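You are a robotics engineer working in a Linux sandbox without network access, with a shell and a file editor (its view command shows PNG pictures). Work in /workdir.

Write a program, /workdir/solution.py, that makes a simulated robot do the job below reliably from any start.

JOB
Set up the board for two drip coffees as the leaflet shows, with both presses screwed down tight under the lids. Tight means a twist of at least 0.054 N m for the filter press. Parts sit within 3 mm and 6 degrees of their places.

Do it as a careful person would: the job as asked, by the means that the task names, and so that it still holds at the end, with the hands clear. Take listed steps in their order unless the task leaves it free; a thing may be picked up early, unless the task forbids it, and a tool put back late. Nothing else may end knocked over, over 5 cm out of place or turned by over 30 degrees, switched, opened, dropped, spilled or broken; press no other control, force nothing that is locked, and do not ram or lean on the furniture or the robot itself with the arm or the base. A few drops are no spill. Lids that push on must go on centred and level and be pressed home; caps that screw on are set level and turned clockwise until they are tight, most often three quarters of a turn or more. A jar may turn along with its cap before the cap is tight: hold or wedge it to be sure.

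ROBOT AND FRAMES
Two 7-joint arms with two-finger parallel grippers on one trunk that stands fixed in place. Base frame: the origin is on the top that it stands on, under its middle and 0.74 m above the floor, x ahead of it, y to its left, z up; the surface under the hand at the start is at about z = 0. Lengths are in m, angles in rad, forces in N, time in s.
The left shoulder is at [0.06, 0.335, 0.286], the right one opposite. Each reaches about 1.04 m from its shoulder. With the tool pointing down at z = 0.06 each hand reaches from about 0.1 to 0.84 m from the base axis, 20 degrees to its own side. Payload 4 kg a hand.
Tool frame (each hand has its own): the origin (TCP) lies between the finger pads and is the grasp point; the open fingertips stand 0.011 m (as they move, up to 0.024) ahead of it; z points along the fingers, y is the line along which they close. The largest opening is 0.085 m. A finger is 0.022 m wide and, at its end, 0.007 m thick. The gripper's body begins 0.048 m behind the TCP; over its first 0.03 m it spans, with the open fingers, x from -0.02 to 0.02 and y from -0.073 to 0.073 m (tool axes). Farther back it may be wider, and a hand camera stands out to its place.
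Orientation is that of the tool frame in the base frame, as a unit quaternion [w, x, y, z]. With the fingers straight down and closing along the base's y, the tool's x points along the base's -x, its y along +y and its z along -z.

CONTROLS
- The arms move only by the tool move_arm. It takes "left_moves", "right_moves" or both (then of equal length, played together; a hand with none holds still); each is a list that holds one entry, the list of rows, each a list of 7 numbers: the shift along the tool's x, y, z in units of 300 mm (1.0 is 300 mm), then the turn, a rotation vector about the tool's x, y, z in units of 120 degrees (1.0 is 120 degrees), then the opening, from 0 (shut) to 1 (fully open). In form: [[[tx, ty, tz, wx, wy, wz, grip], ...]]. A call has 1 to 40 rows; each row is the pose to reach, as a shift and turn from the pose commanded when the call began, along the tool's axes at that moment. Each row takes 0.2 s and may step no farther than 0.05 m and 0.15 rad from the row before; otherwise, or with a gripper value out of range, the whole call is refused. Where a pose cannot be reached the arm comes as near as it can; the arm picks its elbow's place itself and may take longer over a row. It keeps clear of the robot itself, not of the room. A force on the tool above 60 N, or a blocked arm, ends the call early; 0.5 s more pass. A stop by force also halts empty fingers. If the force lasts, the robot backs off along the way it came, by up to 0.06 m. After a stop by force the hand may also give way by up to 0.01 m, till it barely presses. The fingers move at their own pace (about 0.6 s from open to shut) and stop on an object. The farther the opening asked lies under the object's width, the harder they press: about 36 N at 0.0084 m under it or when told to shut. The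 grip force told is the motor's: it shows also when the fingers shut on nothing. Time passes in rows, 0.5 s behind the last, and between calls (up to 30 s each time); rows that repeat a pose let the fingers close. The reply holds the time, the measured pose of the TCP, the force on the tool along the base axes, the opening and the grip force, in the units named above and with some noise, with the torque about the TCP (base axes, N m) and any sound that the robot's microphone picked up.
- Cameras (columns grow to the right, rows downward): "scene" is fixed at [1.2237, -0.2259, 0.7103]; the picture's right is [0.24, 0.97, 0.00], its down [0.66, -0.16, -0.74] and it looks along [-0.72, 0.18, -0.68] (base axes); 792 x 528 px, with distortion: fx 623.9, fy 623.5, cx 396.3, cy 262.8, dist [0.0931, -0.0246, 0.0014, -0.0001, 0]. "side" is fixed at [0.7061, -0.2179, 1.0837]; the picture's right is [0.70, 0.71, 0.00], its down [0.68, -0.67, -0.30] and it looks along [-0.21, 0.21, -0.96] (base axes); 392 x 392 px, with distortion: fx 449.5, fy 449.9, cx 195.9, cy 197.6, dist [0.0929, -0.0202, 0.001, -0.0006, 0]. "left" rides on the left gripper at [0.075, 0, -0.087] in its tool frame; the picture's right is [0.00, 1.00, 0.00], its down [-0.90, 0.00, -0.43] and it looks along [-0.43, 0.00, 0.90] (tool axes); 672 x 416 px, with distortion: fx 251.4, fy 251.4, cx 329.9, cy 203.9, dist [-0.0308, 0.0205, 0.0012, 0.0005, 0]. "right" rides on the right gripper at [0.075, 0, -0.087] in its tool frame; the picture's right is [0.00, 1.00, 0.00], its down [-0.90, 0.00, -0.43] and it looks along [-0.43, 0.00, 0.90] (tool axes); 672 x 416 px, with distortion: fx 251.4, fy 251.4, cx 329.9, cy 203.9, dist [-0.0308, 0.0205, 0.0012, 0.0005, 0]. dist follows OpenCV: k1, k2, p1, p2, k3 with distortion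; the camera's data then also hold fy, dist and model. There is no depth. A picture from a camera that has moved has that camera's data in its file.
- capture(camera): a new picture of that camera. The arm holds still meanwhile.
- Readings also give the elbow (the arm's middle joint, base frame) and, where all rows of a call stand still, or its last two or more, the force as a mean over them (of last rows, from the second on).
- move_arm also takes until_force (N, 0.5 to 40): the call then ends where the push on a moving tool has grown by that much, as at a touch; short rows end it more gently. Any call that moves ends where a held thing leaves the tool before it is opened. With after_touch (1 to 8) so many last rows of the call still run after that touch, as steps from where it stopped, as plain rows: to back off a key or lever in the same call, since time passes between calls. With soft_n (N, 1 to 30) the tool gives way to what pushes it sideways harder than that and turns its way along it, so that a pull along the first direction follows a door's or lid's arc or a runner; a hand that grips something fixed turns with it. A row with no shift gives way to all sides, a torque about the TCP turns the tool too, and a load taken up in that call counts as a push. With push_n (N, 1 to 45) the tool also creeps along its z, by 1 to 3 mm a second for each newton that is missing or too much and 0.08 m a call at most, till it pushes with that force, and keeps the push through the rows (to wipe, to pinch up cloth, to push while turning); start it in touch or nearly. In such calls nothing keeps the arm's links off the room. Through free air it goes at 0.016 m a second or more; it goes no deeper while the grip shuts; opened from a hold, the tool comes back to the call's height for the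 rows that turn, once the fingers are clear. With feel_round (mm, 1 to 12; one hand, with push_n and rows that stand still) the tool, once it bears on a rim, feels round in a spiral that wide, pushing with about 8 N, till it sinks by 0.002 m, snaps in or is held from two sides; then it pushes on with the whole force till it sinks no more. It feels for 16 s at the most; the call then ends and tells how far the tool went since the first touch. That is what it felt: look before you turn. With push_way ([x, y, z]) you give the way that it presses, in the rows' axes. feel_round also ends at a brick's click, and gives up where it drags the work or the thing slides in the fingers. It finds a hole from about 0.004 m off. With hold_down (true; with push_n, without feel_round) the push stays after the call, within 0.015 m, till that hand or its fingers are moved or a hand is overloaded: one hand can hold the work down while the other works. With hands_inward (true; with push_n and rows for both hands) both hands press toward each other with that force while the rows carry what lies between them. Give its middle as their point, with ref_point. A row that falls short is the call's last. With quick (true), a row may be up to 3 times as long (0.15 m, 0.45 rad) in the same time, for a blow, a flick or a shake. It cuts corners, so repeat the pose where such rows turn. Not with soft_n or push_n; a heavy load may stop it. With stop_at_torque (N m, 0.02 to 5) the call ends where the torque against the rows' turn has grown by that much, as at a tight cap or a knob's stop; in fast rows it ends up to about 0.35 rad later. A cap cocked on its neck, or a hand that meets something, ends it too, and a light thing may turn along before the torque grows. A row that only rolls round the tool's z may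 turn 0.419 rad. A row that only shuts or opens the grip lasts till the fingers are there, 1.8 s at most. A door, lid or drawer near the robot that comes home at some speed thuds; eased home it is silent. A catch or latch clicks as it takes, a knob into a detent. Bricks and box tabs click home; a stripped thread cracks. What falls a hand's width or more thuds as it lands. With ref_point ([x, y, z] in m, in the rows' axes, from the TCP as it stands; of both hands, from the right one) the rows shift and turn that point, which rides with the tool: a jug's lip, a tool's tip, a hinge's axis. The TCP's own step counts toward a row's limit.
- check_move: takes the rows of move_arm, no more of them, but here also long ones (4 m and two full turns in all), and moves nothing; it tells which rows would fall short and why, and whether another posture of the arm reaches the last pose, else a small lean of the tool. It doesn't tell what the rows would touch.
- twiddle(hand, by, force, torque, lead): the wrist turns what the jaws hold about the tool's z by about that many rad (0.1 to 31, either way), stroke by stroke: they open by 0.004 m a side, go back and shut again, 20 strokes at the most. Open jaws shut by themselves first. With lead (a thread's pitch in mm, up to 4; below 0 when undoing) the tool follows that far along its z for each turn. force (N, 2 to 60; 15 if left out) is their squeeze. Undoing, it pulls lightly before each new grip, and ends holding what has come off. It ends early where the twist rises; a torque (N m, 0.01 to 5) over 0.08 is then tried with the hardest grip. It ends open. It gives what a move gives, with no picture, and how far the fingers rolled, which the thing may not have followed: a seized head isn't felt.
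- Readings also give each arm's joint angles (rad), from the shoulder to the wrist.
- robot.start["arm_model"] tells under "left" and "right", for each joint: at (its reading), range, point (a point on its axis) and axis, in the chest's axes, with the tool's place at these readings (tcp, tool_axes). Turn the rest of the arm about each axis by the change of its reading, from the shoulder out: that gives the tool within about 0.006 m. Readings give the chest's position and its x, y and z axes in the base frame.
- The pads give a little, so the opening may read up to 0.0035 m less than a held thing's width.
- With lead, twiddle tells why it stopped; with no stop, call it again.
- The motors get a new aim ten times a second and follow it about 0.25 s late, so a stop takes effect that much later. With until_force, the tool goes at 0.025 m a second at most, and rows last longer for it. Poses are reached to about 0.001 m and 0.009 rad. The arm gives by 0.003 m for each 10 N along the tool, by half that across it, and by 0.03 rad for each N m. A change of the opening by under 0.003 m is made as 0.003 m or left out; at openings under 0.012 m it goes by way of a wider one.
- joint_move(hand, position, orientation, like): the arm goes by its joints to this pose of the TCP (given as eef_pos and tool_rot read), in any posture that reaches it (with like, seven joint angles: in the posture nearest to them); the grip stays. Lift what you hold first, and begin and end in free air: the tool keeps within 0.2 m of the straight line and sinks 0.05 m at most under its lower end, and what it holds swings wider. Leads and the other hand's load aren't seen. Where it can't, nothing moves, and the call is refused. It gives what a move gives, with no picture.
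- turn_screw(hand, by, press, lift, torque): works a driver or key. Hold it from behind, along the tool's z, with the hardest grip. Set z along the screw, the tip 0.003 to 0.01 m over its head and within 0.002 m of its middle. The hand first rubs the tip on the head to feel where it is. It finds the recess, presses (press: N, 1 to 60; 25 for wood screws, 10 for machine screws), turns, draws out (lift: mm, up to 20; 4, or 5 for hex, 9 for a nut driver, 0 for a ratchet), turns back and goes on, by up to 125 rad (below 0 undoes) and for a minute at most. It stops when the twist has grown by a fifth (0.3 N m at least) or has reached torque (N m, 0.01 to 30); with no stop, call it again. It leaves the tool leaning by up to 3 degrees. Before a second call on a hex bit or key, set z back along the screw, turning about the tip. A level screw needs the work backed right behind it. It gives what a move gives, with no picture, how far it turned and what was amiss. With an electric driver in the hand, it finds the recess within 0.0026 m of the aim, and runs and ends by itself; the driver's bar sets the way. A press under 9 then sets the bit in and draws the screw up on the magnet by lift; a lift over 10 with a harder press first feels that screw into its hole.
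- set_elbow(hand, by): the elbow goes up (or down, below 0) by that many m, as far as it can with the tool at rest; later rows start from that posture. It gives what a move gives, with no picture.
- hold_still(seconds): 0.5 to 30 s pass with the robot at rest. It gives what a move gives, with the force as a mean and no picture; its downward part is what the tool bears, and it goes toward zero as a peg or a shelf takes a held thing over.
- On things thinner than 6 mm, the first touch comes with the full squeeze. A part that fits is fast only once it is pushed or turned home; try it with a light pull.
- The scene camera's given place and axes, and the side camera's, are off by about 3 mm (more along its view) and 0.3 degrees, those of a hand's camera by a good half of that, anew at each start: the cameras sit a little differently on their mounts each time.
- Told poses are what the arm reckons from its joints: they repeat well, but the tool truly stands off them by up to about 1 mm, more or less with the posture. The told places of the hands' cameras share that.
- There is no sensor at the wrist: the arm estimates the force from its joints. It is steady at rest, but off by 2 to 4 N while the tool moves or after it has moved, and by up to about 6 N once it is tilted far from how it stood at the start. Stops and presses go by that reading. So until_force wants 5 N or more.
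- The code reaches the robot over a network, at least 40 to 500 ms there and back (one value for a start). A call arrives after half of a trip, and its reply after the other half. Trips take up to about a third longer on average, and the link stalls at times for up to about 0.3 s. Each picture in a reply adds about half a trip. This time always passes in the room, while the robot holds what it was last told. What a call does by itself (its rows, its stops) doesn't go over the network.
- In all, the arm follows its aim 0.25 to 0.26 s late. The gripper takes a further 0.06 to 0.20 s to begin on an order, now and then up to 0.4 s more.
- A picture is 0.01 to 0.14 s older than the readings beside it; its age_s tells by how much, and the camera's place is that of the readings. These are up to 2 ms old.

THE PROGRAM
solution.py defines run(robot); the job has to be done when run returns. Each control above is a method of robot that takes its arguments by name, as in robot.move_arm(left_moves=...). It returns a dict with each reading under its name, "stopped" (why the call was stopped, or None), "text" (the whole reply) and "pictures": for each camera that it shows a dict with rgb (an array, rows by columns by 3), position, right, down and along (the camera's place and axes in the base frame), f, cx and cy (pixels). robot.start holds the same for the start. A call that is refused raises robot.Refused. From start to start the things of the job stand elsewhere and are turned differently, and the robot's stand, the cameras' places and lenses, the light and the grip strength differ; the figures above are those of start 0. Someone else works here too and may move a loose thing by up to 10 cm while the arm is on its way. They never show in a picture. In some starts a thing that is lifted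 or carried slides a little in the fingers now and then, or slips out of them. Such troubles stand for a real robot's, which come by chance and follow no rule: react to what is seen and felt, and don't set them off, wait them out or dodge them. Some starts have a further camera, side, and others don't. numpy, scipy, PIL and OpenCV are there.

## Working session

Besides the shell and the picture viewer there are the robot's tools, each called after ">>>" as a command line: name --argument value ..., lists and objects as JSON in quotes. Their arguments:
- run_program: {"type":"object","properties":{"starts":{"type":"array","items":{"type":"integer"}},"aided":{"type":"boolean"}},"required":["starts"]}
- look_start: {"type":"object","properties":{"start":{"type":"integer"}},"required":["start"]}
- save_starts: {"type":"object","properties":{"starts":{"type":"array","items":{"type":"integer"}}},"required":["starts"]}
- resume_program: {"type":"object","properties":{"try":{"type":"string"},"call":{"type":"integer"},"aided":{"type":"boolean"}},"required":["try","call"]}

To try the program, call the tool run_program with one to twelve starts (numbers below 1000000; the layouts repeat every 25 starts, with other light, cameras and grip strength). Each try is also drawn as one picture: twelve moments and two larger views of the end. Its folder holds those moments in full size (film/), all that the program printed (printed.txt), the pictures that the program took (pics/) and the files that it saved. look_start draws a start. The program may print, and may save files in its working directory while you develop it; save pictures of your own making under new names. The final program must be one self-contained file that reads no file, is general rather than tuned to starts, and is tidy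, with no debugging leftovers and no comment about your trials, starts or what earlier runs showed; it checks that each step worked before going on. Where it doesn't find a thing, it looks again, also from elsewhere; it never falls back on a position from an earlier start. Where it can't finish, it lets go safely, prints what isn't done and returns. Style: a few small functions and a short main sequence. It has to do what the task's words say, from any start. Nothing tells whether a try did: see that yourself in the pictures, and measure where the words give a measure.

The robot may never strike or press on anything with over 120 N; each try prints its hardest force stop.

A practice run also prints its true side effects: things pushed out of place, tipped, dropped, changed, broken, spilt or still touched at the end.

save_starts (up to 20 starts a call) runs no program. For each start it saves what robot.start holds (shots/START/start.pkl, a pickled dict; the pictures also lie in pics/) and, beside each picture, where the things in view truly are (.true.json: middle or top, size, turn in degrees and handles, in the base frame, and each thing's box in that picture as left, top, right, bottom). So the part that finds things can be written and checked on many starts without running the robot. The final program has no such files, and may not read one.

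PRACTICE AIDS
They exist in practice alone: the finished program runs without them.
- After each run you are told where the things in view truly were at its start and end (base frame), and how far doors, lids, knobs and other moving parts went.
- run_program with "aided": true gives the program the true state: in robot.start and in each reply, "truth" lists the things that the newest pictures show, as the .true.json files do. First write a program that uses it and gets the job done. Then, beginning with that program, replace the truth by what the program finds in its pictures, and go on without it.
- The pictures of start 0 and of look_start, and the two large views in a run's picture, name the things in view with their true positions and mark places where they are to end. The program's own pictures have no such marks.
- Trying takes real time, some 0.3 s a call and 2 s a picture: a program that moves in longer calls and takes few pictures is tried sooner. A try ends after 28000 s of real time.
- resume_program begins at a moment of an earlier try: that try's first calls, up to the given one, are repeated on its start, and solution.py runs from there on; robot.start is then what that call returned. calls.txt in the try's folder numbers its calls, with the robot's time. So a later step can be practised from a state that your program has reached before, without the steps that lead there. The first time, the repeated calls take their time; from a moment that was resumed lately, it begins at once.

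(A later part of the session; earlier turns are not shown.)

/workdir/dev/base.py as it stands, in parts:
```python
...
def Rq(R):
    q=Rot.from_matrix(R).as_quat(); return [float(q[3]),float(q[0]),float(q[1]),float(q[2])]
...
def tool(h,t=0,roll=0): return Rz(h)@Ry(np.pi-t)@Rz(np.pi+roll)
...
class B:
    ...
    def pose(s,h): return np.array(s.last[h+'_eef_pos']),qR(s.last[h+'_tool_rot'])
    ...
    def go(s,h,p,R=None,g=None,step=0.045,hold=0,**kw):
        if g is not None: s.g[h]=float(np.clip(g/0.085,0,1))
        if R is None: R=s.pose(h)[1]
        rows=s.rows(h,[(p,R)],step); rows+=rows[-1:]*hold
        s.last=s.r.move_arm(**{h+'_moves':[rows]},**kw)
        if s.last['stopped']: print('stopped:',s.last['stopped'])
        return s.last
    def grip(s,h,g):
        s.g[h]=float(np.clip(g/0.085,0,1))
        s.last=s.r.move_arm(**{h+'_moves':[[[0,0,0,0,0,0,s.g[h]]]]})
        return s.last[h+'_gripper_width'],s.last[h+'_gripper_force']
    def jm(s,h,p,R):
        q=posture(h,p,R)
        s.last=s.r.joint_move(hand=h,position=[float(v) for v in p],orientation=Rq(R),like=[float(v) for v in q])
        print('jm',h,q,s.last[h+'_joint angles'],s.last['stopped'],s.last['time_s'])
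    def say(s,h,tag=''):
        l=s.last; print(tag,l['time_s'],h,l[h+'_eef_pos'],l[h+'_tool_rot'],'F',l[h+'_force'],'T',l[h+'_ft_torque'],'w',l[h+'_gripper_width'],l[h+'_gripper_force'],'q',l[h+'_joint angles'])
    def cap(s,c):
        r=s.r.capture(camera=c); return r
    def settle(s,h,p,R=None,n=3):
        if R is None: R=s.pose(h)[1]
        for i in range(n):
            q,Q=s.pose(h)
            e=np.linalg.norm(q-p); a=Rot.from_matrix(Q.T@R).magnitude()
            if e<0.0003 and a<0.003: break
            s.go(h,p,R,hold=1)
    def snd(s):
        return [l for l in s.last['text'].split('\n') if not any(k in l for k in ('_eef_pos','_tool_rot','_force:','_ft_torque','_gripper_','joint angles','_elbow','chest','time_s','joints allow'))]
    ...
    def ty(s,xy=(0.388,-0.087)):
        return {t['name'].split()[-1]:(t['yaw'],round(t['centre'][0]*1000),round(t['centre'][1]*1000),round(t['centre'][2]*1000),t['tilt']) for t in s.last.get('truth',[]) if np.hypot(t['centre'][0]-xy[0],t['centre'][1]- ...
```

>>> resume_program --try "008_start0" --call 96 --aided true

```text
start 0: the program ran to its end; ended at 232 s after 53 calls; force stops 0; side effects: ph press0 is still touched; picture: runs/011_start0/film.png
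truly, at the start (base frame, m): coffee serving board middle [0.473, -0.076, 0.01], turned 7.0 degrees; coffee glass middle [0.315, 0.114, 0.036], turned -118.0 degrees; drip plate middle [0.209, -0.133, 0.009], turned 119.0 degrees; filter chamber middle [0.436, 0.058, 0.028], turned 36.0 degrees; filter lid middle [0.075, 0.132, 0.017], turned -52.0 degrees; coffee glass middle [0.779, 0.133, 0.036], turned 116.0 degrees; drip plate middle [0.703, 0.037, 0.009], turned 3.0 degrees; filter chamber middle [0.582, -0.196, 0.028], turned 168.0 degrees; filter lid middle [0.764, -0.133, 0.017], turned -178.0 degrees; condensed milk tin middle [0.618, 0.098, 0.023], turned -72.0 degrees; filter press middle [0.172, 0.119, 0.023], turned 132.0 degrees; filter press middle [0.841, -0.037, 0.023], turned 134.0 degrees; drip coffee leaflet middle [0.463, 0.305, 0.133], turned 6.0 degrees
truly, at the end (base frame, m): coffee serving board middle [0.473, -0.076, 0.01], turned 7.0 degrees; coffee glass middle [0.389, -0.085, 0.048], turned -129.0 degrees; drip plate middle [0.389, -0.085, 0.087], turned 29.0 degrees; filter chamber middle [0.436, 0.058, 0.028], turned 36.0 degrees; filter lid middle [0.075, 0.132, 0.017], turned -52.0 degrees; coffee glass middle [0.779, 0.133, 0.036], turned 116.0 degrees; drip plate middle [0.703, 0.037, 0.009], turned 3.0 degrees; filter chamber middle [0.39, -0.085, 0.113], turned 124.0 degrees; filter lid middle [0.764, -0.133, 0.017], turned -178.0 degrees; condensed milk tin middle [0.474, -0.076, 0.035], turned -77.0 degrees; filter press middle [0.39, -0.085, 0.128], turned 67.0 degrees; filter press middle [0.841, -0.037, 0.023], turned 134.0 degrees; drip coffee leaflet middle [0.463, 0.305, 0.133], turned 6.0 degrees
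 'chamber': (22.0, 388, -87, 114, 0), 'press': (-36.0, 388, -87, 129, 0)}
 196.6 right [0.3896, -0.0855, 0.1636] [0.004, 0.456, 0.89, 0.0] F [-3.2, -2.9, 23.4] T [-0.01, 0.03, 0.05] w 0.016 35.7 q [0.264, 0.466, -0.525, 1.838, 0.297, 0.915, 1.269]
{'glass': (-132.0, 388, -85, 48, 0), 'plate': (-72.0, 389, -85, 87, 0), 'chamber': (22.0, 389, -86, 113, 1), 'press': (-38.0, 389, -85, 129, 1)}
0 [0.3899, -0.0847, 0.1618] [-2.2, -2.4, 24.7] 0.0 {'glass': (-132.0, 388, -85, 48, 0), 'plate': (-72.0, 389, -85, 87, 0), 'chamber': (21.0, 390, -85, 113, 1), 'press': (-86.0, 390, -84, 129, 1)} None []
1 [0.3902, -0.0845, 0.1608] [-2.0, -0.4, 23.0] -0.12 {'glass': (-132.0, 388, -85, 48, 0), 'plate': (-72.0, 389, -85, 87, 0), 'chamber': (20.0, 391, -84, 113, 1), 'press': (-133.0, 391, -84, 128, 1)} None []
2 [0.3907, -0.0842, 0.1604] [-2.1, -1.0, 25.6] 0.08 {'glass': (-132.0, 389, -85, 48, 0), 'plate': (-73.0, 390, -85, 87, 0), 'chamber': (19.0, 391, -84, 113, 1), 'press': (-178.0, 391, -84, 128, 1)} None []
3 [0.3908, -0.084, 0.1598] [-1.5, -0.9, 25.4] 0.07 {'glass': (-133.0, 389, -85, 48, 0), 'plate': (-73.0, 390, -85, 87, 0), 'chamber': (19.0, 391, -85, 113, 0), 'press': (135.0, 391, -85, 128, 0)} None []
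{'glass': (-129.0, 388, -85, 48, 0), 'plate': (30.0, 388, -86, 87, 0), 'chamber': (126.0, 389, -87, 114, 0), 'press': (-117.0, 389, -87, 129, 1)}
 220.7 right [0.3898, -0.085, 0.1641] [0.002, 0.451, 0.893, 0.006] F [-2.3, -2.3, 22.9] T [0.06, 0.19, 0.02] w 0.016 36.1 q [0.253, 0.461, -0.531, 1.843, 0.29, 0.902, 1.29]
{'glass': (-129.0, 388, -85, 48, 0), 'plate': (30.0, 389, -85, 87, 0), 'chamber': (127.0, 390, -86, 113, 1), 'press': (-116.0, 390, -85, 128, 1)}
0 [0.3908, -0.0845, 0.1605] [-2.7, -1.2, 23.3] -0.04 {'glass': (-129.0, 388, -85, 48, 0), 'plate': (30.0, 390, -85, 87, 0), 'chamber': (126.0, 391, -85, 113, 0), 'press': (-156.0, 391, -85, 128, 1)} None []
1 [0.3913, -0.0843, 0.16] [-2.1, -0.8, 22.3] -0.04 {'glass': (-129.0, 389, -85, 48, 0), 'plate': (30.0, 390, -85, 87, 0), 'chamber': (125.0, 391, -85, 113, 1), 'press': (158.0, 391, -85, 128, 1)} None []
2 [0.3915, -0.0844, 0.1592] [-3.7, -1.3, 24.3] 0.03 {'glass': (-129.0, 389, -85, 48, 0), 'plate': (29.0, 390, -85, 87, 0), 'chamber': (125.0, 392, -85, 113, 0), 'press': (112.0, 392, -85, 128, 0)} None []
3 [0.3915, -0.0848, 0.1589] [-1.6, -1.7, 25.2] -0.12 {'glass': (-129.0, 389, -85, 48, 0), 'plate': (29.0, 391, -85, 87, 0), 'chamber': (124.0, 392, -84, 113, 0), 'press': (67.0, 392, -85, 128, 0)} None []
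```

```bash
cd /workdir; cut -c1-230 runs/011_start0/printed.txt | head -15
```

```text
{'glass': (-140.0, 389, -86, 48, 0), 'plate': (102.0, 390, -87, 87, 0), 'chamber': (-172.0, 389, -86, 114, 0), 'press': (133.0, 389, -86, 130, 0)}
 147.1 right [0.3903, -0.0847, 0.1642] [-0.001, 0.454, 0.891, 0.004] F [-2.2, -2.1, 23.9] T [-0.05, 0.25, -0.15] w 0.016 35.6 q [0.244, 0.468, -0.541, 1.836, 0.293, 0.911, 1.281]
{'glass': (-140.0, 389, -86, 48, 0), 'plate': (102.0, 390, -86, 87, 0), 'chamber': (-172.0, 390, -85, 113, 1), 'press': (134.0, 390, -85, 129, 1)}
0 [0.3905, -0.0839, 0.1621] [-1.5, -1.0, 22.4] -0.01 {'glass': (-140.0, 389, -86, 48, 0), 'plate': (102.0, 390, -85, 87, 0), 'chamber': (-172.0, 391, -84, 113, 1), 'press': (91.0, 391, -84, 129, 1)} None []
1 [0.3914, -0.084, 0.1615] [-2.8, -1.9, 25.5] 0.07 {'glass': (-141.0, 389, -85, 48, 0), 'plate': (102.0, 391, -85, 87, 0), 'chamber': (-172.0, 392, -84, 113, 1), 'press': (45.0, 392, -84, 129, 1)} None []
2 [0.3913, -0.0842, 0.161] [-1.2, -0.9, 24.1] -0.04 {'glass': (-141.0, 390, -85, 48, 0), 'plate': (102.0, 391, -85, 87, 0), 'chamber': (-172.0, 392, -84, 113, 0), 'press': (0.0, 392, -84, 129, 0)} None []
3 [0.3916, -0.0837, 0.1604] [-1.9, -1.0, 25.1] -0.02 {'glass': (-141.0, 390, -85, 48, 0), 'plate': (101.0, 391, -85, 87, 0), 'chamber': (-173.0, 392, -84, 113, 0), 'press': (-46.0, 392, -84, 129, 0)} None []
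{'glass': (-139.0, 389, -85, 48, 0), 'plate': (-164.0, 389, -85, 87, 0), 'chamber': (-75.0, 389, -86, 114, 1), 'press': (51.0, 389, -86, 130, 1)}
 171.9 right [0.3896, -0.0844, 0.1647] [0.007, 0.453, 0.891, 0.002] F [-2.4, -2.2, 23.9] T [-0.22, 0.14, 0.09] w 0.016 35.7 q [0.265, 0.463, -0.529, 1.838, 0.304, 0.913, 1.267]
{'glass': (-139.0, 389, -85, 48, 0), 'plate': (-164.0, 390, -84, 87, 0), 'chamber': (-75.0, 390, -85, 113, 1), 'press': (50.0, 390, -85, 129, 1)}
0 [0.3904, -0.0837, 0.1623] [-0.9, 0.0, 23.3] -0.04 {'glass': (-139.0, 390, -85, 48, 0), 'plate': (-164.0, 390, -84, 87, 0), 'chamber': (-76.0, 391, -84, 113, 0), 'press': (3.0, 391, -84, 129, 0)} None []
1 [0.391, -0.083, 0.1612] [-1.4, -0.2, 24.8] 0.03 {'glass': (-139.0, 390, -85, 48, 0), 'plate': (-164.0, 390, -84, 87, 0), 'chamber': (-77.0, 391, -83, 113, 1), 'press': (-43.0, 392, -83, 129, 1)} None []
2 [0.3911, -0.0834, 0.1608] [-0.5, -0.8, 23.0] 0.09 {'glass': (-140.0, 390, -85, 48, 0), 'plate': (-165.0, 390, -84, 87, 0), 'chamber': (-77.0, 392, -84, 113, 0), 'press': (-89.0, 392, -84, 129, 0)} None []
3 [0.3911, -0.0837, 0.1607] [-0.9, -0.1, 23.8] 0.07 {'glass': (-140.0, 390, -85, 48, 0), 'plate': (-165.0, 390, -84, 87, 0), 'chamber': (-77.0, 392, -84, 113, 0), 'press': (-135.0, 392, -84, 129, 0)} None []
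{'glass': (-132.0, 387, -86, 48, 0), 'plate': (-72.0, 388, -86, 87, 0), 'chamber': (22.0, 388, -87, 114, 0), 'press': (-36.0, 388, -87, 129, 0)}
```

```bash
cd /workdir; tail -2 runs/011_start0/calls.txt; cat dev/base.py > solution.py; cat >> solution.py <<'E'
def run(robot):
    b=B(robot); h='right'
    b.last=robot.hold_still(seconds=0.5); b.g[h]=0
    p,R=b.pose(h)
    for stroke in range(8):
        b.grip(h,0.032)
        cur=np.arctan2(b.pose(h)[1][1,0],b.pose(h)[1][0,0]); 
        if cur>2.5: cur-=2*np.pi
        b.go(h,p+[0,0,0.004])
        for a in np.linspace(cur,2.2,3)[1:]: b.go(h,p+[0,0,0.004],tool(a))
        b.settle(h,p,tool(2.2))
        b.grip(h,0); y=b.ty(); print('regrip',y['chamber'],y['press'])
        b.last=robot.move_arm(right_moves=[[[0,0,0,0,0,0,0]]*5],push_n=15)
        for i in range(4):
            b.last=robot.move_arm(right_moves=[[[0,0,0,0,0,k*0.08/2.094,0] for k in range(1,11)]],push_n=15)
            y=b.ty(); l=b.last; print(i,l['right_eef_pos'],l['right_force'][2],l['right_ft_torque'][2],y['chamber'],y['press'],l['stopped'],b.snd())
E
```

```text
148 231.0 s move_arm
149 231.8 s move_arm
```

>>> resume_program --try "008_start0" --call 96 --aided true

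```text
start 0: the program ran to its end; ended at 329 s after 105 calls; force stops 0; side effects: ph press0 is still touched; picture: runs/012_start0/film.png
truly, at the start (base frame, m): coffee serving board middle [0.473, -0.076, 0.01], turned 7.0 degrees; coffee glass middle [0.315, 0.114, 0.036], turned -118.0 degrees; drip plate middle [0.209, -0.133, 0.009], turned 119.0 degrees; filter chamber middle [0.436, 0.058, 0.028], turned 36.0 degrees; filter lid middle [0.075, 0.132, 0.017], turned -52.0 degrees; coffee glass middle [0.779, 0.133, 0.036], turned 116.0 degrees; drip plate middle [0.703, 0.037, 0.009], turned 3.0 degrees; filter chamber middle [0.582, -0.196, 0.028], turned 168.0 degrees; filter lid middle [0.764, -0.133, 0.017], turned -178.0 degrees; condensed milk tin middle [0.618, 0.098, 0.023], turned -72.0 degrees; filter press middle [0.172, 0.119, 0.023], turned 132.0 degrees; filter press middle [0.841, -0.037, 0.023], turned 134.0 degrees; drip coffee leaflet middle [0.463, 0.305, 0.133], turned 6.0 degrees
truly, at the end (base frame, m): coffee serving board middle [0.473, -0.076, 0.01], turned 7.0 degrees; coffee glass middle [0.389, -0.085, 0.048], turned -133.0 degrees; drip plate middle [0.39, -0.085, 0.087], turned -55.0 degrees; filter chamber middle [0.436, 0.058, 0.028], turned 36.0 degrees; filter lid middle [0.075, 0.132, 0.017], turned -52.0 degrees; coffee glass middle [0.779, 0.133, 0.036], turned 116.0 degrees; drip plate middle [0.703, 0.037, 0.009], turned 3.0 degrees; filter chamber middle [0.391, -0.085, 0.113], turned 36.0 degrees; filter lid middle [0.764, -0.133, 0.017], turned -178.0 degrees; condensed milk tin middle [0.474, -0.076, 0.035], turned -77.0 degrees; filter press middle [0.392, -0.086, 0.126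], turned -19.0 degrees; filter press middle [0.841, -0.037, 0.023], turned 134.0 degrees; drip coffee leaflet middle [0.463, 0.305, 0.133], turned 6.0 degrees
(-112.0, 390, -85, 113, 0) (101.0, 390, -85, 129, 0) None []
2 [0.3908, -0.0848, 0.1641] 15.9 0.05 (-113.0, 391, -85, 113, 0) (55.0, 391, -85, 128, 0) None []
3 [0.3908, -0.0848, 0.164] 15.5 0.04 (-113.0, 391, -85, 113, 0) (9.0, 391, -85, 128, 0) None []
regrip (-78.0, 389, -86, 114, 0) (45.0, 389, -86, 129, 0)
0 [0.3903, -0.0848, 0.1645] 14.5 -0.02 (-78.0, 391, -85, 113, 0) (0.0, 391, -85, 128, 0) None []
1 [0.3908, -0.0846, 0.1645] 14.9 -0.06 (-79.0, 391, -85, 113, 0) (-46.0, 391, -85, 128, 0) None []
2 [0.3908, -0.0846, 0.1643] 15.5 -0.11 (-79.0, 391, -85, 113, 0) (-92.0, 391, -85, 128, 0) None []
3 [0.391, -0.0844, 0.1642] 13.9 -0.1 (-80.0, 391, -85, 113, 0) (-138.0, 391, -85, 128, 0) None []
regrip (-40.0, 388, -86, 114, 0) (-98.0, 388, -86, 129, 0)
0 [0.3897, -0.0847, 0.1653] 14.2 0.01 (-41.0, 390, -85, 113, 0) (-144.0, 390, -85, 128, 0) None []
1 [0.3898, -0.0846, 0.1651] 15.8 0.07 (-41.0, 390, -85, 113, 0) (171.0, 390, -85, 128, 0) None []
2 [0.3898, -0.0844, 0.1649] 15.4 0.07 (-42.0, 391, -85, 113, 0) (125.0, 391, -85, 128, 0) None []
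3 [0.3905, -0.0845, 0.1648] 16.7 -0.1 (-43.0, 391, -85, 113, 0) (79.0, 391, -85, 128, 0) None []
regrip (-19.0, 389, -86, 114, 0) (103.0, 389, -86, 128, 0)
0 [0.3904, -0.0851, 0.1652] 14.4 -0.12 (-20.0, 391, -85, 113, 0) (57.0, 391, -85, 128, 1) None []
1 [0.3902, -0.0854, 0.165] 15.2 0.01 (-20.0, 391, -85, 113, 0) (11.0, 391, -85, 127, 0) None []
2 [0.3904, -0.0853, 0.1649] 13.9 0.11 (-21.0, 391, -85, 113, 0) (-35.0, 391, -85, 127, 0) None []
3 [0.3901, -0.0852, 0.1648] 14.4 0.0 (-21.0, 391, -85, 113, 0) (-81.0, 391, -85, 127, 0) None []
regrip (20.0, 388, -85, 114, 0) (-39.0, 388, -85, 128, 0)
0 [0.3898, -0.0854, 0.1651] 14.9 -0.03 (20.0, 390, -84, 113, 1) (-85.0, 390, -84, 127, 1) None []
1 [0.3894, -0.0847, 0.1649] 14.2 0.0 (19.0, 391, -84, 113, 1) (-131.0, 391, -84, 127, 1) None []
2 [0.3905, -0.0844, 0.1649] 15.8 -0.13 (18.0, 391, -84, 113, 1) (-177.0, 392, -85, 127, 1) None []
3 [0.3903, -0.0839, 0.1647] 15.2 0.05 (17.0, 391, -85, 113, 1) (136.0, 391, -85, 127, 1) None []
regrip (46.0, 388, -85, 114, 0) (165.0, 388, -85, 127, 0)
0 [0.3895, -0.085, 0.1647] 13.7 -0.01 (45.0, 390, -84, 113, 0) (119.0, 390, -84, 127, 0) None []
1 [0.389, -0.0846, 0.1646] 14.0 -0.08 (45.0, 390, -84, 113, 0) (73.0, 391, -84, 127, 1) None []
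2 [0.3899, -0.0845, 0.1644] 15.0 -0.07 (44.0, 391, -85, 113, 1) (27.0, 391, -85, 127, 1) None []
3 [0.3904, -0.0842, 0.1642] 14.5 -0.02 (36.0, 391, -85, 113, 0) (-19.0, 392, -85, 126, 1) None []
```

```bash
cd /workdir; cut -c1-160 runs/012_start0/printed.txt
```

```text
regrip (-173.0, 388, -87, 114, 0) (133.0, 388, -87, 130, 0)
0 [0.3893, -0.0851, 0.1646] 14.0 -0.01 (-173.0, 390, -85, 113, 0) (87.0, 390, -85, 130, 0) None []
1 [0.3895, -0.0851, 0.1644] 15.2 0.11 (-173.0, 390, -85, 113, 0) (42.0, 390, -85, 129, 0) None []
2 [0.3901, -0.0852, 0.164] 15.2 -0.08 (-173.0, 391, -85, 113, 0) (-4.0, 391, -85, 129, 0) None []
3 [0.3905, -0.0848, 0.1639] 13.3 0.01 (-174.0, 391, -85, 113, 0) (-49.0, 391, -85, 129, 0) None []
regrip (-143.0, 388, -87, 114, 1) (-19.0, 388, -87, 130, 1)
0 [0.3899, -0.0853, 0.1649] 14.2 0.01 (-144.0, 390, -85, 113, 0) (-65.0, 390, -85, 129, 0) None []
1 [0.3898, -0.0852, 0.1648] 13.8 -0.04 (-145.0, 390, -85, 113, 0) (-111.0, 390, -85, 129, 0) None []
2 [0.3905, -0.0854, 0.1646] 15.7 0.11 (-145.0, 391, -85, 113, 0) (-156.0, 391, -85, 129, 0) None []
3 [0.3906, -0.0853, 0.1644] 14.0 0.0 (-146.0, 391, -86, 113, 0) (158.0, 391, -86, 129, 0) None []
regrip (-111.0, 388, -87, 114, 0) (-168.0, 388, -87, 129, 0)
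0 [0.3896, -0.0853, 0.1646] 13.8 0.01 (-112.0, 390, -86, 113, 0) (147.0, 390, -86, 129, 0) None []
1 [0.3905, -0.0847, 0.1643] 13.8 -0.09 (-112.0, 390, -85, 113, 0) (101.0, 390, -85, 129, 0) None []
2 [0.3908, -0.0848, 0.1641] 15.9 0.05 (-113.0, 391, -85, 113, 0) (55.0, 391, -85, 128, 0) None []
3 [0.3908, -0.0848, 0.164] 15.5 0.04 (-113.0, 391, -85, 113, 0) (9.0, 391, -85, 128, 0) None []
regrip (-78.0, 389, -86, 114, 0) (45.0, 389, -86, 129, 0)
0 [0.3903, -0.0848, 0.1645] 14.5 -0.02 (-78.0, 391, -85, 113, 0) (0.0, 391, -85, 128, 0) None []
1 [0.3908, -0.0846, 0.1645] 14.9 -0.06 (-79.0, 391, -85, 113, 0) (-46.0, 391, -85, 128, 0) None []
2 [0.3908, -0.0846, 0.1643] 15.5 -0.11 (-79.0, 391, -85, 113, 0) (-92.0, 391, -85, 128, 0) None []
3 [0.391, -0.0844, 0.1642] 13.9 -0.1 (-80.0, 391, -85, 113, 0) (-138.0, 391, -85, 128, 0) None []
regrip (-40.0, 388, -86, 114, 0) (-98.0, 388, -86, 129, 0)
0 [0.3897, -0.0847, 0.1653] 14.2 0.01 (-41.0, 390, -85, 113, 0) (-144.0, 390, -85, 128, 0) None []
1 [0.3898, -0.0846, 0.1651] 15.8 0.07 (-41.0, 390, -85, 113, 0) (171.0, 390, -85, 128, 0) None []
2 [0.3898, -0.0844, 0.1649] 15.4 0.07 (-42.0, 391, -85, 113, 0) (125.0, 391, -85, 128, 0) None []
3 [0.3905, -0.0845, 0.1648] 16.7 -0.1 (-43.0, 391, -85, 113, 0) (79.0, 391, -85, 128, 0) None []
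regrip (-19.0, 389, -86, 114, 0) (103.0, 389, -86, 128, 0)
0 [0.3904, -0.0851, 0.1652] 14.4 -0.12 (-20.0, 391, -85, 113, 0) (57.0, 391, -85, 128, 1) None []
1 [0.3902, -0.0854, 0.165] 15.2 0.01 (-20.0, 391, -85, 113, 0) (11.0, 391, -85, 127, 0) None []
2 [0.3904, -0.0853, 0.1649] 13.9 0.11 (-21.0, 391, -85, 113, 0) (-35.0, 391, -85, 127, 0) None []
3 [0.3901, -0.0852, 0.1648] 14.4 0.0 (-21.0, 391, -85, 113, 0) (-81.0, 391, -85, 127, 0) None []
regrip (20.0, 388, -85, 114, 0) (-39.0, 388, -85, 128, 0)
0 [0.3898, -0.0854, 0.1651] 14.9 -0.03 (20.0, 390, -84, 113, 1) (-85.0, 390, -84, 127, 1) None []
1 [0.3894, -0.0847, 0.1649] 14.2 0.0 (19.0, 391, -84, 113, 1) (-131.0, 391, -84, 127, 1) None []
2 [0.3905, -0.0844, 0.1649] 15.8 -0.13 (18.0, 391, -84, 113, 1) (-177.0, 392, -85, 127, 1) None []
3 [0.3903, -0.0839, 0.1647] 15.2 0.05 (17.0, 391, -85, 113, 1) (136.0, 391, -85, 127, 1) None []
regrip (46.0, 388, -85, 114, 0) (165.0, 388, -85, 127, 0)
0 [0.3895, -0.085, 0.1647] 13.7 -0.01 (45.0, 390, -84, 113, 0) (119.0, 390, -84, 127, 0) None []
1 [0.389, -0.0846, 0.1646] 14.0 -0.08 (45.0, 390, -84, 113, 0) (73.0, 391, -84, 127, 1) None []
2 [0.3899, -0.0845, 0.1644] 15.0 -0.07 (44.0, 391, -85, 113, 1) (27.0, 391, -85, 127, 1) None []
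3 [0.3904, -0.0842, 0.1642] 14.5 -0.02 (36.0, 391, -85, 113, 0) (-19.0, 392, -85, 126, 1) None []
```

```bash
cd /workdir; tail -3 runs/012_start0/calls.txt; cat dev/base.py > solution.py; cat >> solution.py <<'E'
def run(robot):
    b=B(robot); h='right'; b.g[h]=0
    for push,n in ((15,9),(25,4),(40,4)):
        b.last=robot.move_arm(right_moves=[[[0,0,0,0,0,0,0]]*4],push_n=push)
        for i in range(n):
            b.last=robot.move_arm(right_moves=[[[0,0,0,0,0,k*0.04/2.094,0] for k in range(1,4)]],push_n=push,hold_down=True)
            y=b.ty(); l=b.last; T=[robot.hold_still(seconds=0.5)['right_ft_torque'][2] for k in range(4)]
            R=b.pose(h)[1]
            print(push,l['right_eef_pos'][2],l['right_force'][2],'T',l['right_ft_torque'][2],T,'hand',round(np.degrees(np.arctan2(R[1,0],R[0,0])),1),'ch',y['chamber'][0],'pr',y['press'][0],'rel',(y['chamber'][0]-y['press'][0])%360,l['stopped'],[s[:60] for s in b.snd()])
E
```

```text
199 324.1 s move_arm
200 326.7 s move_arm
201 329.3 s move_arm
```

>>> resume_program --try "012_start0" --call 200 --aided true

```text
start 0: the program ran to its end; ended at 426 s after 88 calls; force stops 0; side effects: ph press0 is still touched; picture: runs/013_start0/film.png
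truly, at the start (base frame, m): coffee serving board middle [0.473, -0.076, 0.01], turned 7.0 degrees; coffee glass middle [0.315, 0.114, 0.036], turned -118.0 degrees; drip plate middle [0.209, -0.133, 0.009], turned 119.0 degrees; filter chamber middle [0.436, 0.058, 0.028], turned 36.0 degrees; filter lid middle [0.075, 0.132, 0.017], turned -52.0 degrees; coffee glass middle [0.779, 0.133, 0.036], turned 116.0 degrees; drip plate middle [0.703, 0.037, 0.009], turned 3.0 degrees; filter chamber middle [0.582, -0.196, 0.028], turned 168.0 degrees; filter lid middle [0.764, -0.133, 0.017], turned -178.0 degrees; condensed milk tin middle [0.618, 0.098, 0.023], turned -72.0 degrees; filter press middle [0.172, 0.119, 0.023], turned 132.0 degrees; filter press middle [0.841, -0.037, 0.023], turned 134.0 degrees; drip coffee leaflet middle [0.463, 0.305, 0.133], turned 6.0 degrees
truly, at the end (base frame, m): coffee serving board middle [0.473, -0.076, 0.01], turned 7.0 degrees; coffee glass middle [0.391, -0.085, 0.048], turned -139.0 degrees; drip plate middle [0.392, -0.084, 0.086], turned -82.0 degrees; filter chamber middle [0.436, 0.058, 0.028], turned 36.0 degrees; filter lid middle [0.075, 0.132, 0.017], turned -52.0 degrees; coffee glass middle [0.779, 0.133, 0.036], turned 116.0 degrees; drip plate middle [0.703, 0.037, 0.009], turned 3.0 degrees; filter chamber middle [0.393, -0.084, 0.113], turned -9.0 degrees; filter lid middle [0.764, -0.133, 0.017], turned -178.0 degrees; condensed milk tin middle [0.474, -0.076, 0.035], turned -77.0 degrees; filter press middle [0.393, -0.084, 0.126], turned -64.0 degrees; filter press middle [0.841, -0.037, 0.023], turned 134.0 degrees; drip coffee leaflet middle [0.463, 0.305, 0.133], turned 6.0 degrees
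15 0.1643 15.0 T -0.12 [-0.12, -0.14, -0.12, -0.13] hand -18.3 ch 43.0 pr 20.0 rel 23.0 None ['right_still pressing with: 15']
15 0.1643 14.9 T -0.09 [-0.1, -0.1, -0.12, -0.11] hand -25.0 ch 43.0 pr 13.0 rel 30.0 None ['right_still pressing with: 15']
15 0.1642 14.3 T 0.06 [0.05, 0.05, 0.05, 0.04] hand -31.9 ch 42.0 pr 6.0 rel 36.0 None ['right_still pressing with: 15']
15 0.1642 14.6 T 0.15 [0.11, 0.11, 0.15, 0.14] hand -39.0 ch 41.0 pr -1.0 rel 42.0 None ['right_still pressing with: 15']
15 0.1641 15.4 T 0.11 [0.08, 0.09, 0.06, 0.09] hand -45.5 ch 40.0 pr -8.0 rel 48.0 None ['right_still pressing with: 15']
15 0.1641 15.0 T 0.13 [0.08, 0.08, 0.08, 0.08] hand -52.6 ch 38.0 pr -15.0 rel 53.0 None ['right_still pressing with: 15']
15 0.1641 14.5 T 0.07 [0.05, 0.08, 0.07, 0.06] hand -59.3 ch 34.0 pr -21.0 rel 55.0 None ['right_still pressing with: 15']
15 0.1641 14.9 T 0.01 [-0.04, -0.02, -0.05, -0.01] hand -66.4 ch 26.0 pr -28.0 rel 54.0 None ['right_still pressing with: 15']
15 0.1641 15.1 T 0.12 [0.06, 0.07, 0.06, 0.08] hand -73.0 ch 20.0 pr -35.0 rel 55.0 None ['right_still pressing with: 15']
25 0.161 23.3 T 0.12 [0.1, 0.08, 0.09, 0.08] hand -79.9 ch 18.0 pr -37.0 rel 55.0 None ['right_still pressing with: 25']
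25 0.1587 22.9 T 0.14 [0.09, 0.1, 0.08, 0.09] hand -87.1 ch 16.0 pr -38.0 rel 54.0 None ['right_still pressing with: 25']
25 0.157 25.1 T 0.03 [-0.01, 0.0, -0.01, 0.0] hand -93.8 ch 16.0 pr -39.0 rel 55.0 None ['right_still pressing with: 25']
25 0.156 23.7 T -0.03 [-0.07, -0.07, -0.08, -0.08] hand -100.7 ch 13.0 pr -42.0 rel 55.0 None ['right_still pressing with: 25']
40 0.1343 27.3 T -0.13 [-0.21, -0.22, -0.23, -0.21] hand -107.6 ch 12.0 pr -43.0 rel 55.0 None ['right_still pressing with: 40']
40 0.1301 40.4 T -0.05 [-0.16, -0.17, -0.16, -0.17] hand -114.1 ch 6.0 pr -49.0 rel 55.0 None ['right_still pressing with: 40']
40 0.1301 40.0 T 0.01 [-0.09, -0.13, -0.13, -0.13] hand -120.9 ch -1.0 pr -56.0 rel 55.0 None ['right_still pressing with: 40']
40 0.13 40.9 T 0.1 [-0.03, 0.0, -0.01, -0.01] hand -128.0 ch -8.0 pr -63.0 rel 55.0 None ['right_still pressing with: 40']
```

```bash
cd /workdir; cut -c1-200 runs/013_start0/printed.txt
```

```text
15 0.1643 15.0 T -0.12 [-0.12, -0.14, -0.12, -0.13] hand -18.3 ch 43.0 pr 20.0 rel 23.0 None ['right_still pressing with: 15']
15 0.1643 14.9 T -0.09 [-0.1, -0.1, -0.12, -0.11] hand -25.0 ch 43.0 pr 13.0 rel 30.0 None ['right_still pressing with: 15']
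15 0.1642 14.3 T 0.06 [0.05, 0.05, 0.05, 0.04] hand -31.9 ch 42.0 pr 6.0 rel 36.0 None ['right_still pressing with: 15']
15 0.1642 14.6 T 0.15 [0.11, 0.11, 0.15, 0.14] hand -39.0 ch 41.0 pr -1.0 rel 42.0 None ['right_still pressing with: 15']
15 0.1641 15.4 T 0.11 [0.08, 0.09, 0.06, 0.09] hand -45.5 ch 40.0 pr -8.0 rel 48.0 None ['right_still pressing with: 15']
15 0.1641 15.0 T 0.13 [0.08, 0.08, 0.08, 0.08] hand -52.6 ch 38.0 pr -15.0 rel 53.0 None ['right_still pressing with: 15']
15 0.1641 14.5 T 0.07 [0.05, 0.08, 0.07, 0.06] hand -59.3 ch 34.0 pr -21.0 rel 55.0 None ['right_still pressing with: 15']
15 0.1641 14.9 T 0.01 [-0.04, -0.02, -0.05, -0.01] hand -66.4 ch 26.0 pr -28.0 rel 54.0 None ['right_still pressing with: 15']
15 0.1641 15.1 T 0.12 [0.06, 0.07, 0.06, 0.08] hand -73.0 ch 20.0 pr -35.0 rel 55.0 None ['right_still pressing with: 15']
25 0.161 23.3 T 0.12 [0.1, 0.08, 0.09, 0.08] hand -79.9 ch 18.0 pr -37.0 rel 55.0 None ['right_still pressing with: 25']
25 0.1587 22.9 T 0.14 [0.09, 0.1, 0.08, 0.09] hand -87.1 ch 16.0 pr -38.0 rel 54.0 None ['right_still pressing with: 25']
25 0.157 25.1 T 0.03 [-0.01, 0.0, -0.01, 0.0] hand -93.8 ch 16.0 pr -39.0 rel 55.0 None ['right_still pressing with: 25']
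25 0.156 23.7 T -0.03 [-0.07, -0.07, -0.08, -0.08] hand -100.7 ch 13.0 pr -42.0 rel 55.0 None ['right_still pressing with: 25']
40 0.1343 27.3 T -0.13 [-0.21, -0.22, -0.23, -0.21] hand -107.6 ch 12.0 pr -43.0 rel 55.0 None ['right_still pressing with: 40']
40 0.1301 40.4 T -0.05 [-0.16, -0.17, -0.16, -0.17] hand -114.1 ch 6.0 pr -49.0 rel 55.0 None ['right_still pressing with: 40']
40 0.1301 40.0 T 0.01 [-0.09, -0.13, -0.13, -0.13] hand -120.9 ch -1.0 pr -56.0 rel 55.0 None ['right_still pressing with: 40']
40 0.13 40.9 T 0.1 [-0.03, 0.0, -0.01, -0.01] hand -128.0 ch -8.0 pr -63.0 rel 55.0 None ['right_still pressing with: 40']
```

```bash
cd /workdir; cat dev/base.py > solution.py; cat >> solution.py <<'E'
def run(robot):
    b=B(robot); h='right'; b.g[h]=0
    b.last=robot.move_arm(right_moves=[[[0,0,-0.002/0.3,0,0,0,0]]]);
    b.grip(h,0.024); p,R=b.pose(h); b.go(h,p+[0,0,0.01]); b.go(h,p+[0,0,0.1],tool(0.6)); y=b.ty(); print(y)
    c=np.array([y['chamber'][1]/1000,y['chamber'][2]/1000,0.128]); hd=np.radians(y['chamber'][0]-90)
    RL=tool(hd,np.radians(80))
    b.go('left',[0.36,0.1,0.36],tool(-0.7))
    b.last=robot.joint_move(hand='left',position=list(c-RL[:,2]*0.02+[0,0,0.08]),orientation=Rq(RL)); b.say('left')
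    b.go('left',c-RL[:,2]*0.05+[0,0,0.03],RL);b.go('left',c-RL[:,2]*0.05,RL); b.settle('left',c-RL[:,2]*0.05,RL);b.go('left',c-RL[:,2]*0.003,RL,step=0.01); b.settle('left',c-RL[:,2]*0.003,RL); b.say('left'); print(b.snd())
    print(b.grip('left',0.070)); y=b.ty(); print(y)
    q=np.array([y['press'][1]/1000,y['press'][2]/1000,0.1665])
    b.go(h,q+[0,0,0.02],tool(0.6)); b.go(h,q,tool(0.6),step=0.01);b.settle(h,q,tool(0.6)); b.say(h); print(b.snd()); b.cap('scene')
    for tq in (0.02,0.03,0.04,0.054,0.054,0.08,0.1,0.15,0.25,0.4):
        b.last=robot.twiddle(hand=h,by=1.2,force=30,torque=tq,lead=1.0)
        y=b.ty(); l=b.last
        print(tq,l['right_eef_pos'],'ch',y['chamber'][0],'pr',y['press'][0],'rel',(y['chamber'][0]-y['press'][0])%360,l['stopped'],[s for s in b.snd() if 'mean force' not in s])
E
```

```text
(no output)
```

>>> resume_program --try "012_start0" --call 200 --aided true

```text
start 0: the program crashed; ended at 334 s after 6 calls; force stops 0; side effects: none; picture: runs/014_start0/film.png
truly, at the start (base frame, m): coffee serving board middle [0.473, -0.076, 0.01], turned 7.0 degrees; coffee glass middle [0.315, 0.114, 0.036], turned -118.0 degrees; drip plate middle [0.209, -0.133, 0.009], turned 119.0 degrees; filter chamber middle [0.436, 0.058, 0.028], turned 36.0 degrees; filter lid middle [0.075, 0.132, 0.017], turned -52.0 degrees; coffee glass middle [0.779, 0.133, 0.036], turned 116.0 degrees; drip plate middle [0.703, 0.037, 0.009], turned 3.0 degrees; filter chamber middle [0.582, -0.196, 0.028], turned 168.0 degrees; filter lid middle [0.764, -0.133, 0.017], turned -178.0 degrees; condensed milk tin middle [0.618, 0.098, 0.023], turned -72.0 degrees; filter press middle [0.172, 0.119, 0.023], turned 132.0 degrees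; filter press middle [0.841, -0.037, 0.023], turned 134.0 degrees; drip coffee leaflet middle [0.463, 0.305, 0.133], turned 6.0 degrees
truly, at the end (base frame, m): coffee serving board middle [0.473, -0.076, 0.01], turned 7.0 degrees; coffee glass middle [0.389, -0.085, 0.048], turned -132.0 degrees; drip plate middle [0.389, -0.084, 0.087], turned -49.0 degrees; filter chamber middle [0.436, 0.058, 0.028], turned 36.0 degrees; filter lid middle [0.075, 0.132, 0.017], turned -52.0 degrees; coffee glass middle [0.779, 0.133, 0.036], turned 116.0 degrees; drip plate middle [0.703, 0.037, 0.009], turned 3.0 degrees; filter chamber middle [0.39, -0.084, 0.114], turned 44.0 degrees; filter lid middle [0.764, -0.133, 0.017], turned -178.0 degrees; condensed milk tin middle [0.474, -0.076, 0.035], turned -77.0 degrees; filter press middle [0.39, -0.084, 0.127], turned 27.0 degrees; filter press middle [0.841, -0.037, 0.023], turned 134.0 degrees; drip coffee leaflet middle [0.463, 0.305, 0.133], turned 6.0 degrees
{'glass': (-132.0, 389, -85, 48, 0), 'plate': (-49.0, 389, -84, 87, 0), 'chamber': (44.0, 390, -84, 114, 0), 'press': (27.0, 390, -84, 127, 0)}
Traceback (most recent call last):
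  File "solution.py", line 77, in run
    b.last=robot.joint_move(hand='left',position=list(c-RL[:,2]*0.02+[0,0,0.08]),orientation=Rq(RL)); b.say('left')
           ~~~~~~~~~~~~~~~~^^^^^^^^^^^^^^^^^^^^^^^^^^^^^^^^^^^^^^^^^^^^^^^^^^^^^^^^^^^^^^^^^^^^^^^^^
Refused: it found no way there; nothing moved
```

```bash
cd /workdir; cut -c1-400 runs/014_start0/printed.txt | head -9
```

```text
{'glass': (-132.0, 389, -85, 48, 0), 'plate': (-49.0, 389, -84, 87, 0), 'chamber': (44.0, 390, -84, 114, 0), 'press': (27.0, 390, -84, 127, 0)}
Traceback (most recent call last):
  File "solution.py", line 77, in run
    b.last=robot.joint_move(hand='left',position=list(c-RL[:,2]*0.02+[0,0,0.08]),orientation=Rq(RL)); b.say('left')
           ~~~~~~~~~~~~~~~~^^^^^^^^^^^^^^^^^^^^^^^^^^^^^^^^^^^^^^^^^^^^^^^^^^^^^^^^^^^^^^^^^^^^^^^^^
```

```bash
cd /workdir; cat dev/base.py > solution.py; cat >> solution.py <<'E'
def run(robot):
    b=B(robot); h='right'; b.g[h]=0
    b.last=robot.move_arm(right_moves=[[[0,0,-0.002/0.3,0,0,0,0]]]);
    b.grip(h,0.024); p,R=b.pose(h); b.go(h,p+[0,0,0.01]); y=b.ty(); print(y)
    c=np.array([y['chamber'][1]/1000,y['chamber'][2]/1000,0.145]); hd=np.radians(y['chamber'][0])
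    b.go(h,c+[0,0,0.05],tool(hd),g=0.07); b.go(h,c,tool(hd),step=0.01); b.settle(h,c,tool(hd)); print(b.grip(h,0))
    b.go(h,c+[0,0,0.1]); b.go(h,[0.56,-0.25,0.3],tool(0.0))
    RL=tool(-0.7,np.radians(90)); S=np.array([0.6,-0.06,0.27])
    b.go('left',[0.36,0.2,0.36],tool(-0.4))
    b.jm('left',S-RL[:,2]*0.06+[0,0,0.0],RL)
    T=S+[0,0,0.059-0.015]
    b.go(h,T,tool(0.4)); b.settle(h,T,tool(0.4)); b.say(h); print(b.snd())
    b.go('left',S-RL[:,2]*0.01,RL,step=0.01); b.settle('left',S-RL[:,2]*0.01,RL); b.say('left'); print(b.snd())
    print(b.grip('left',0)); b.grip(h,0.07); b.go(h,T+[0,0,0.03]); b.cap('scene'); y=b.ty(S); print(y)
    q=np.array([y['press'][1]/1000,y['press'][2]/1000,y['chamber'][3]/1000+0.0525])
    b.go(h,q+[0,0,0.01],tool(0.4),g=0.024); b.go(h,q,tool(0.4),step=0.01);b.settle(h,q,tool(0.4)); b.say(h); print(b.snd()); b.cap('scene')
    for tq in (0.02,0.03,0.04,0.054,0.054,0.08,0.1,0.15,0.25,0.4):
        b.last=robot.twiddle(hand=h,by=1.2,force=30,torque=tq,lead=1.0)
        y=b.ty(S); l=b.last
        print(tq,l['right_eef_pos'],'ch',y['chamber'][0],'pr',y['press'][0],'rel',(y['chamber'][0]-y['press'][0])%360,l['stopped'],[s for s in b.snd() if 'mean force' not in s])
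E
```

```text
(no output)
```

>>> resume_program --try "012_start0" --call 200 --aided true

```text
start 0: the program ran to its end; ended at 488 s after 41 calls; force stops 0; side effects: ph pot1 is still touched; picture: runs/015_start0/film.png
truly, at the start (base frame, m): coffee serving board middle [0.473, -0.076, 0.01], turned 7.0 degrees; coffee glass middle [0.315, 0.114, 0.036], turned -118.0 degrees; drip plate middle [0.209, -0.133, 0.009], turned 119.0 degrees; filter chamber middle [0.436, 0.058, 0.028], turned 36.0 degrees; filter lid middle [0.075, 0.132, 0.017], turned -52.0 degrees; coffee glass middle [0.779, 0.133, 0.036], turned 116.0 degrees; drip plate middle [0.703, 0.037, 0.009], turned 3.0 degrees; filter chamber middle [0.582, -0.196, 0.028], turned 168.0 degrees; filter lid middle [0.764, -0.133, 0.017], turned -178.0 degrees; condensed milk tin middle [0.618, 0.098, 0.023], turned -72.0 degrees; filter press middle [0.172, 0.119, 0.023], turned 132.0 degrees; filter press middle [0.841, -0.037, 0.023], turned 134.0 degrees; drip coffee leaflet middle [0.463, 0.305, 0.133], turned 6.0 degrees
truly, at the end (base frame, m): coffee serving board middle [0.473, -0.076, 0.01], turned 7.0 degrees; coffee glass middle [0.389, -0.085, 0.048], turned -132.0 degrees; drip plate middle [0.389, -0.084, 0.087], turned -49.0 degrees; filter chamber middle [0.436, 0.058, 0.028], turned 36.0 degrees; filter lid middle [0.075, 0.132, 0.017], turned -52.0 degrees; coffee glass middle [0.779, 0.133, 0.036], turned 116.0 degrees; drip plate middle [0.703, 0.037, 0.009], turned 3.0 degrees; filter chamber middle [0.601, -0.061, 0.283], turned 22.0 degrees; filter lid middle [0.764, -0.133, 0.017], turned -178.0 degrees; condensed milk tin middle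 [0.474, -0.076, 0.035], turned -77.0 degrees; filter press middle [0.601, -0.061, 0.296], turned -32.0 degrees; filter press middle [0.841, -0.037, 0.023], turned 134.0 degrees; drip coffee leaflet middle [0.463, 0.305, 0.133], turned 6.0 degrees
 -0.002, 0.703, 0.007, 1.674, -0.065]
[]
 363.5 left [0.5924, -0.0545, 0.2702] [0.243, 0.664, -0.243, 0.664] F [-1.5, -1.5, -2.5] T [-0.21, -0.01, 0.52] w 0.0852 0.0 q [0.536, 0.796, -0.024, 2.19, 0.15, -1.415, -0.007]
[]
(0.0508, 35.6)
{'chamber': (23.0, 601, -61, 282, 0), 'press': (6.0, 601, -61, 296, 0)}
 373.1 right [0.6007, -0.0608, 0.3342] [-0.001, 0.98, 0.198, 0.001] F [0.1, -0.5, 0.3] T [0.16, 0.06, -0.16] w 0.0236 0.0 q [0.457, 0.775, -0.003, 0.613, 0.002, 1.752, -0.061]
[]
0.02 [0.6008, -0.0608, 0.334] ch 23.0 pr -10.0 rel 33.0 the twist at the wrist rose to the torque asked for ['fingers rolled: 0.192', 'strokes: 2', 'stopped: the twist at the wrist rose to the torque asked for']
0.03 [0.6008, -0.061, 0.3335] ch 23.0 pr -13.0 rel 36.0 the twist at the wrist rose to the torque asked for ['fingers rolled: 0.017', 'strokes: 2', 'stopped: the twist at the wrist rose to the torque asked for']
0.04 [0.6008, -0.0611, 0.333] ch 23.0 pr -16.0 rel 39.0 the twist at the wrist rose to the torque asked for ['fingers rolled: 0.035', 'strokes: 2', 'stopped: the twist at the wrist rose to the torque asked for']
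0.054 [0.6007, -0.0613, 0.3324] ch 23.0 pr -21.0 rel 44.0 the twist at the wrist rose to the torque asked for ['fingers rolled: 0.035', 'strokes: 2', 'stopped: the twist at the wrist rose to the torque asked for']
0.054 [0.6008, -0.0612, 0.3317] ch 23.0 pr -23.0 rel 46.0 the twist at the wrist rose to the torque asked for ['fingers rolled: 0.0', 'strokes: 2', 'stopped: the twist at the wrist rose to the torque asked for']
0.08 [0.6009, -0.0613, 0.331] ch 23.0 pr -29.0 rel 52.0 the twist at the wrist rose to the torque asked for ['fingers rolled: 0.035', 'strokes: 2', 'stopped: the twist at the wrist rose to the torque asked for']
0.1 [0.6009, -0.0614, 0.3305] ch 23.0 pr -31.0 rel 54.0 the twist at the wrist rose to the torque asked for ['fingers rolled: 0.035', 'strokes: 2', 'stopped: the twist at the wrist rose to the torque asked for']
0.15 [0.6009, -0.0618, 0.3298] ch 23.0 pr -30.0 rel 53.0 the twist at the wrist rose to the torque asked for ['fingers rolled: 0.035', 'strokes: 2', 'stopped: the twist at the wrist rose to the torque asked for']
0.25 [0.6007, -0.0621, 0.3293] ch 22.0 pr -29.0 rel 51.0 the twist at the wrist rose to the torque asked for ['fingers rolled: 0.559', 'strokes: 2', 'stopped: the twist at the wrist rose to the torque asked for']
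0.4 [0.601, -0.0618, 0.3295] ch 22.0 pr -32.0 rel 54.0 None ['fingers rolled: 1.204', 'strokes: 2']
```

```bash
cd /workdir; cut -c1-400 runs/015_start0/printed.txt
```

```text
{'glass': (-132.0, 389, -85, 48, 0), 'plate': (-49.0, 389, -84, 87, 0), 'chamber': (44.0, 390, -84, 114, 0), 'press': (27.0, 390, -84, 127, 0)}
(0.0508, 35.6)
jm left [ 0.5333  0.7829  0.      2.352   0.1667 -1.5642 -0.0011] [0.515, 0.78, -0.012, 2.351, 0.176, -1.557, 0.005] None 354.1
 358.9 right [0.6003, -0.0602, 0.314] [0.002, 0.98, 0.199, 0.002] F [-0.5, -0.3, -1.3] T [0.07, 0.18, 0.1] w 0.0508 35.5 q [0.463, 0.761, -0.002, 0.703, 0.007, 1.674, -0.065]
[]
 363.5 left [0.5924, -0.0545, 0.2702] [0.243, 0.664, -0.243, 0.664] F [-1.5, -1.5, -2.5] T [-0.21, -0.01, 0.52] w 0.0852 0.0 q [0.536, 0.796, -0.024, 2.19, 0.15, -1.415, -0.007]
[]
(0.0508, 35.6)
{'chamber': (23.0, 601, -61, 282, 0), 'press': (6.0, 601, -61, 296, 0)}
 373.1 right [0.6007, -0.0608, 0.3342] [-0.001, 0.98, 0.198, 0.001] F [0.1, -0.5, 0.3] T [0.16, 0.06, -0.16] w 0.0236 0.0 q [0.457, 0.775, -0.003, 0.613, 0.002, 1.752, -0.061]
[]
0.02 [0.6008, -0.0608, 0.334] ch 23.0 pr -10.0 rel 33.0 the twist at the wrist rose to the torque asked for ['fingers rolled: 0.192', 'strokes: 2', 'stopped: the twist at the wrist rose to the torque asked for']
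0.03 [0.6008, -0.061, 0.3335] ch 23.0 pr -13.0 rel 36.0 the twist at the wrist rose to the torque asked for ['fingers rolled: 0.017', 'strokes: 2', 'stopped: the twist at the wrist rose to the torque asked for']
0.04 [0.6008, -0.0611, 0.333] ch 23.0 pr -16.0 rel 39.0 the twist at the wrist rose to the torque asked for ['fingers rolled: 0.035', 'strokes: 2', 'stopped: the twist at the wrist rose to the torque asked for']
0.054 [0.6007, -0.0613, 0.3324] ch 23.0 pr -21.0 rel 44.0 the twist at the wrist rose to the torque asked for ['fingers rolled: 0.035', 'strokes: 2', 'stopped: the twist at the wrist rose to the torque asked for']
0.054 [0.6008, -0.0612, 0.3317] ch 23.0 pr -23.0 rel 46.0 the twist at the wrist rose to the torque asked for ['fingers rolled: 0.0', 'strokes: 2', 'stopped: the twist at the wrist rose to the torque asked for']
0.08 [0.6009, -0.0613, 0.331] ch 23.0 pr -29.0 rel 52.0 the twist at the wrist rose to the torque asked for ['fingers rolled: 0.035', 'strokes: 2', 'stopped: the twist at the wrist rose to the torque asked for']
0.1 [0.6009, -0.0614, 0.3305] ch 23.0 pr -31.0 rel 54.0 the twist at the wrist rose to the torque asked for ['fingers rolled: 0.035', 'strokes: 2', 'stopped: the twist at the wrist rose to the torque asked for']
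0.15 [0.6009, -0.0618, 0.3298] ch 23.0 pr -30.0 rel 53.0 the twist at the wrist rose to the torque asked for ['fingers rolled: 0.035', 'strokes: 2', 'stopped: the twist at the wrist rose to the torque asked for']
0.25 [0.6007, -0.0621, 0.3293] ch 22.0 pr -29.0 rel 51.0 the twist at the wrist rose to the torque asked for ['fingers rolled: 0.559', 'strokes: 2', 'stopped: the twist at the wrist rose to the torque asked for']
0.4 [0.601, -0.0618, 0.3295] ch 22.0 pr -32.0 rel 54.0 None ['fingers rolled: 1.204', 'strokes: 2']
```

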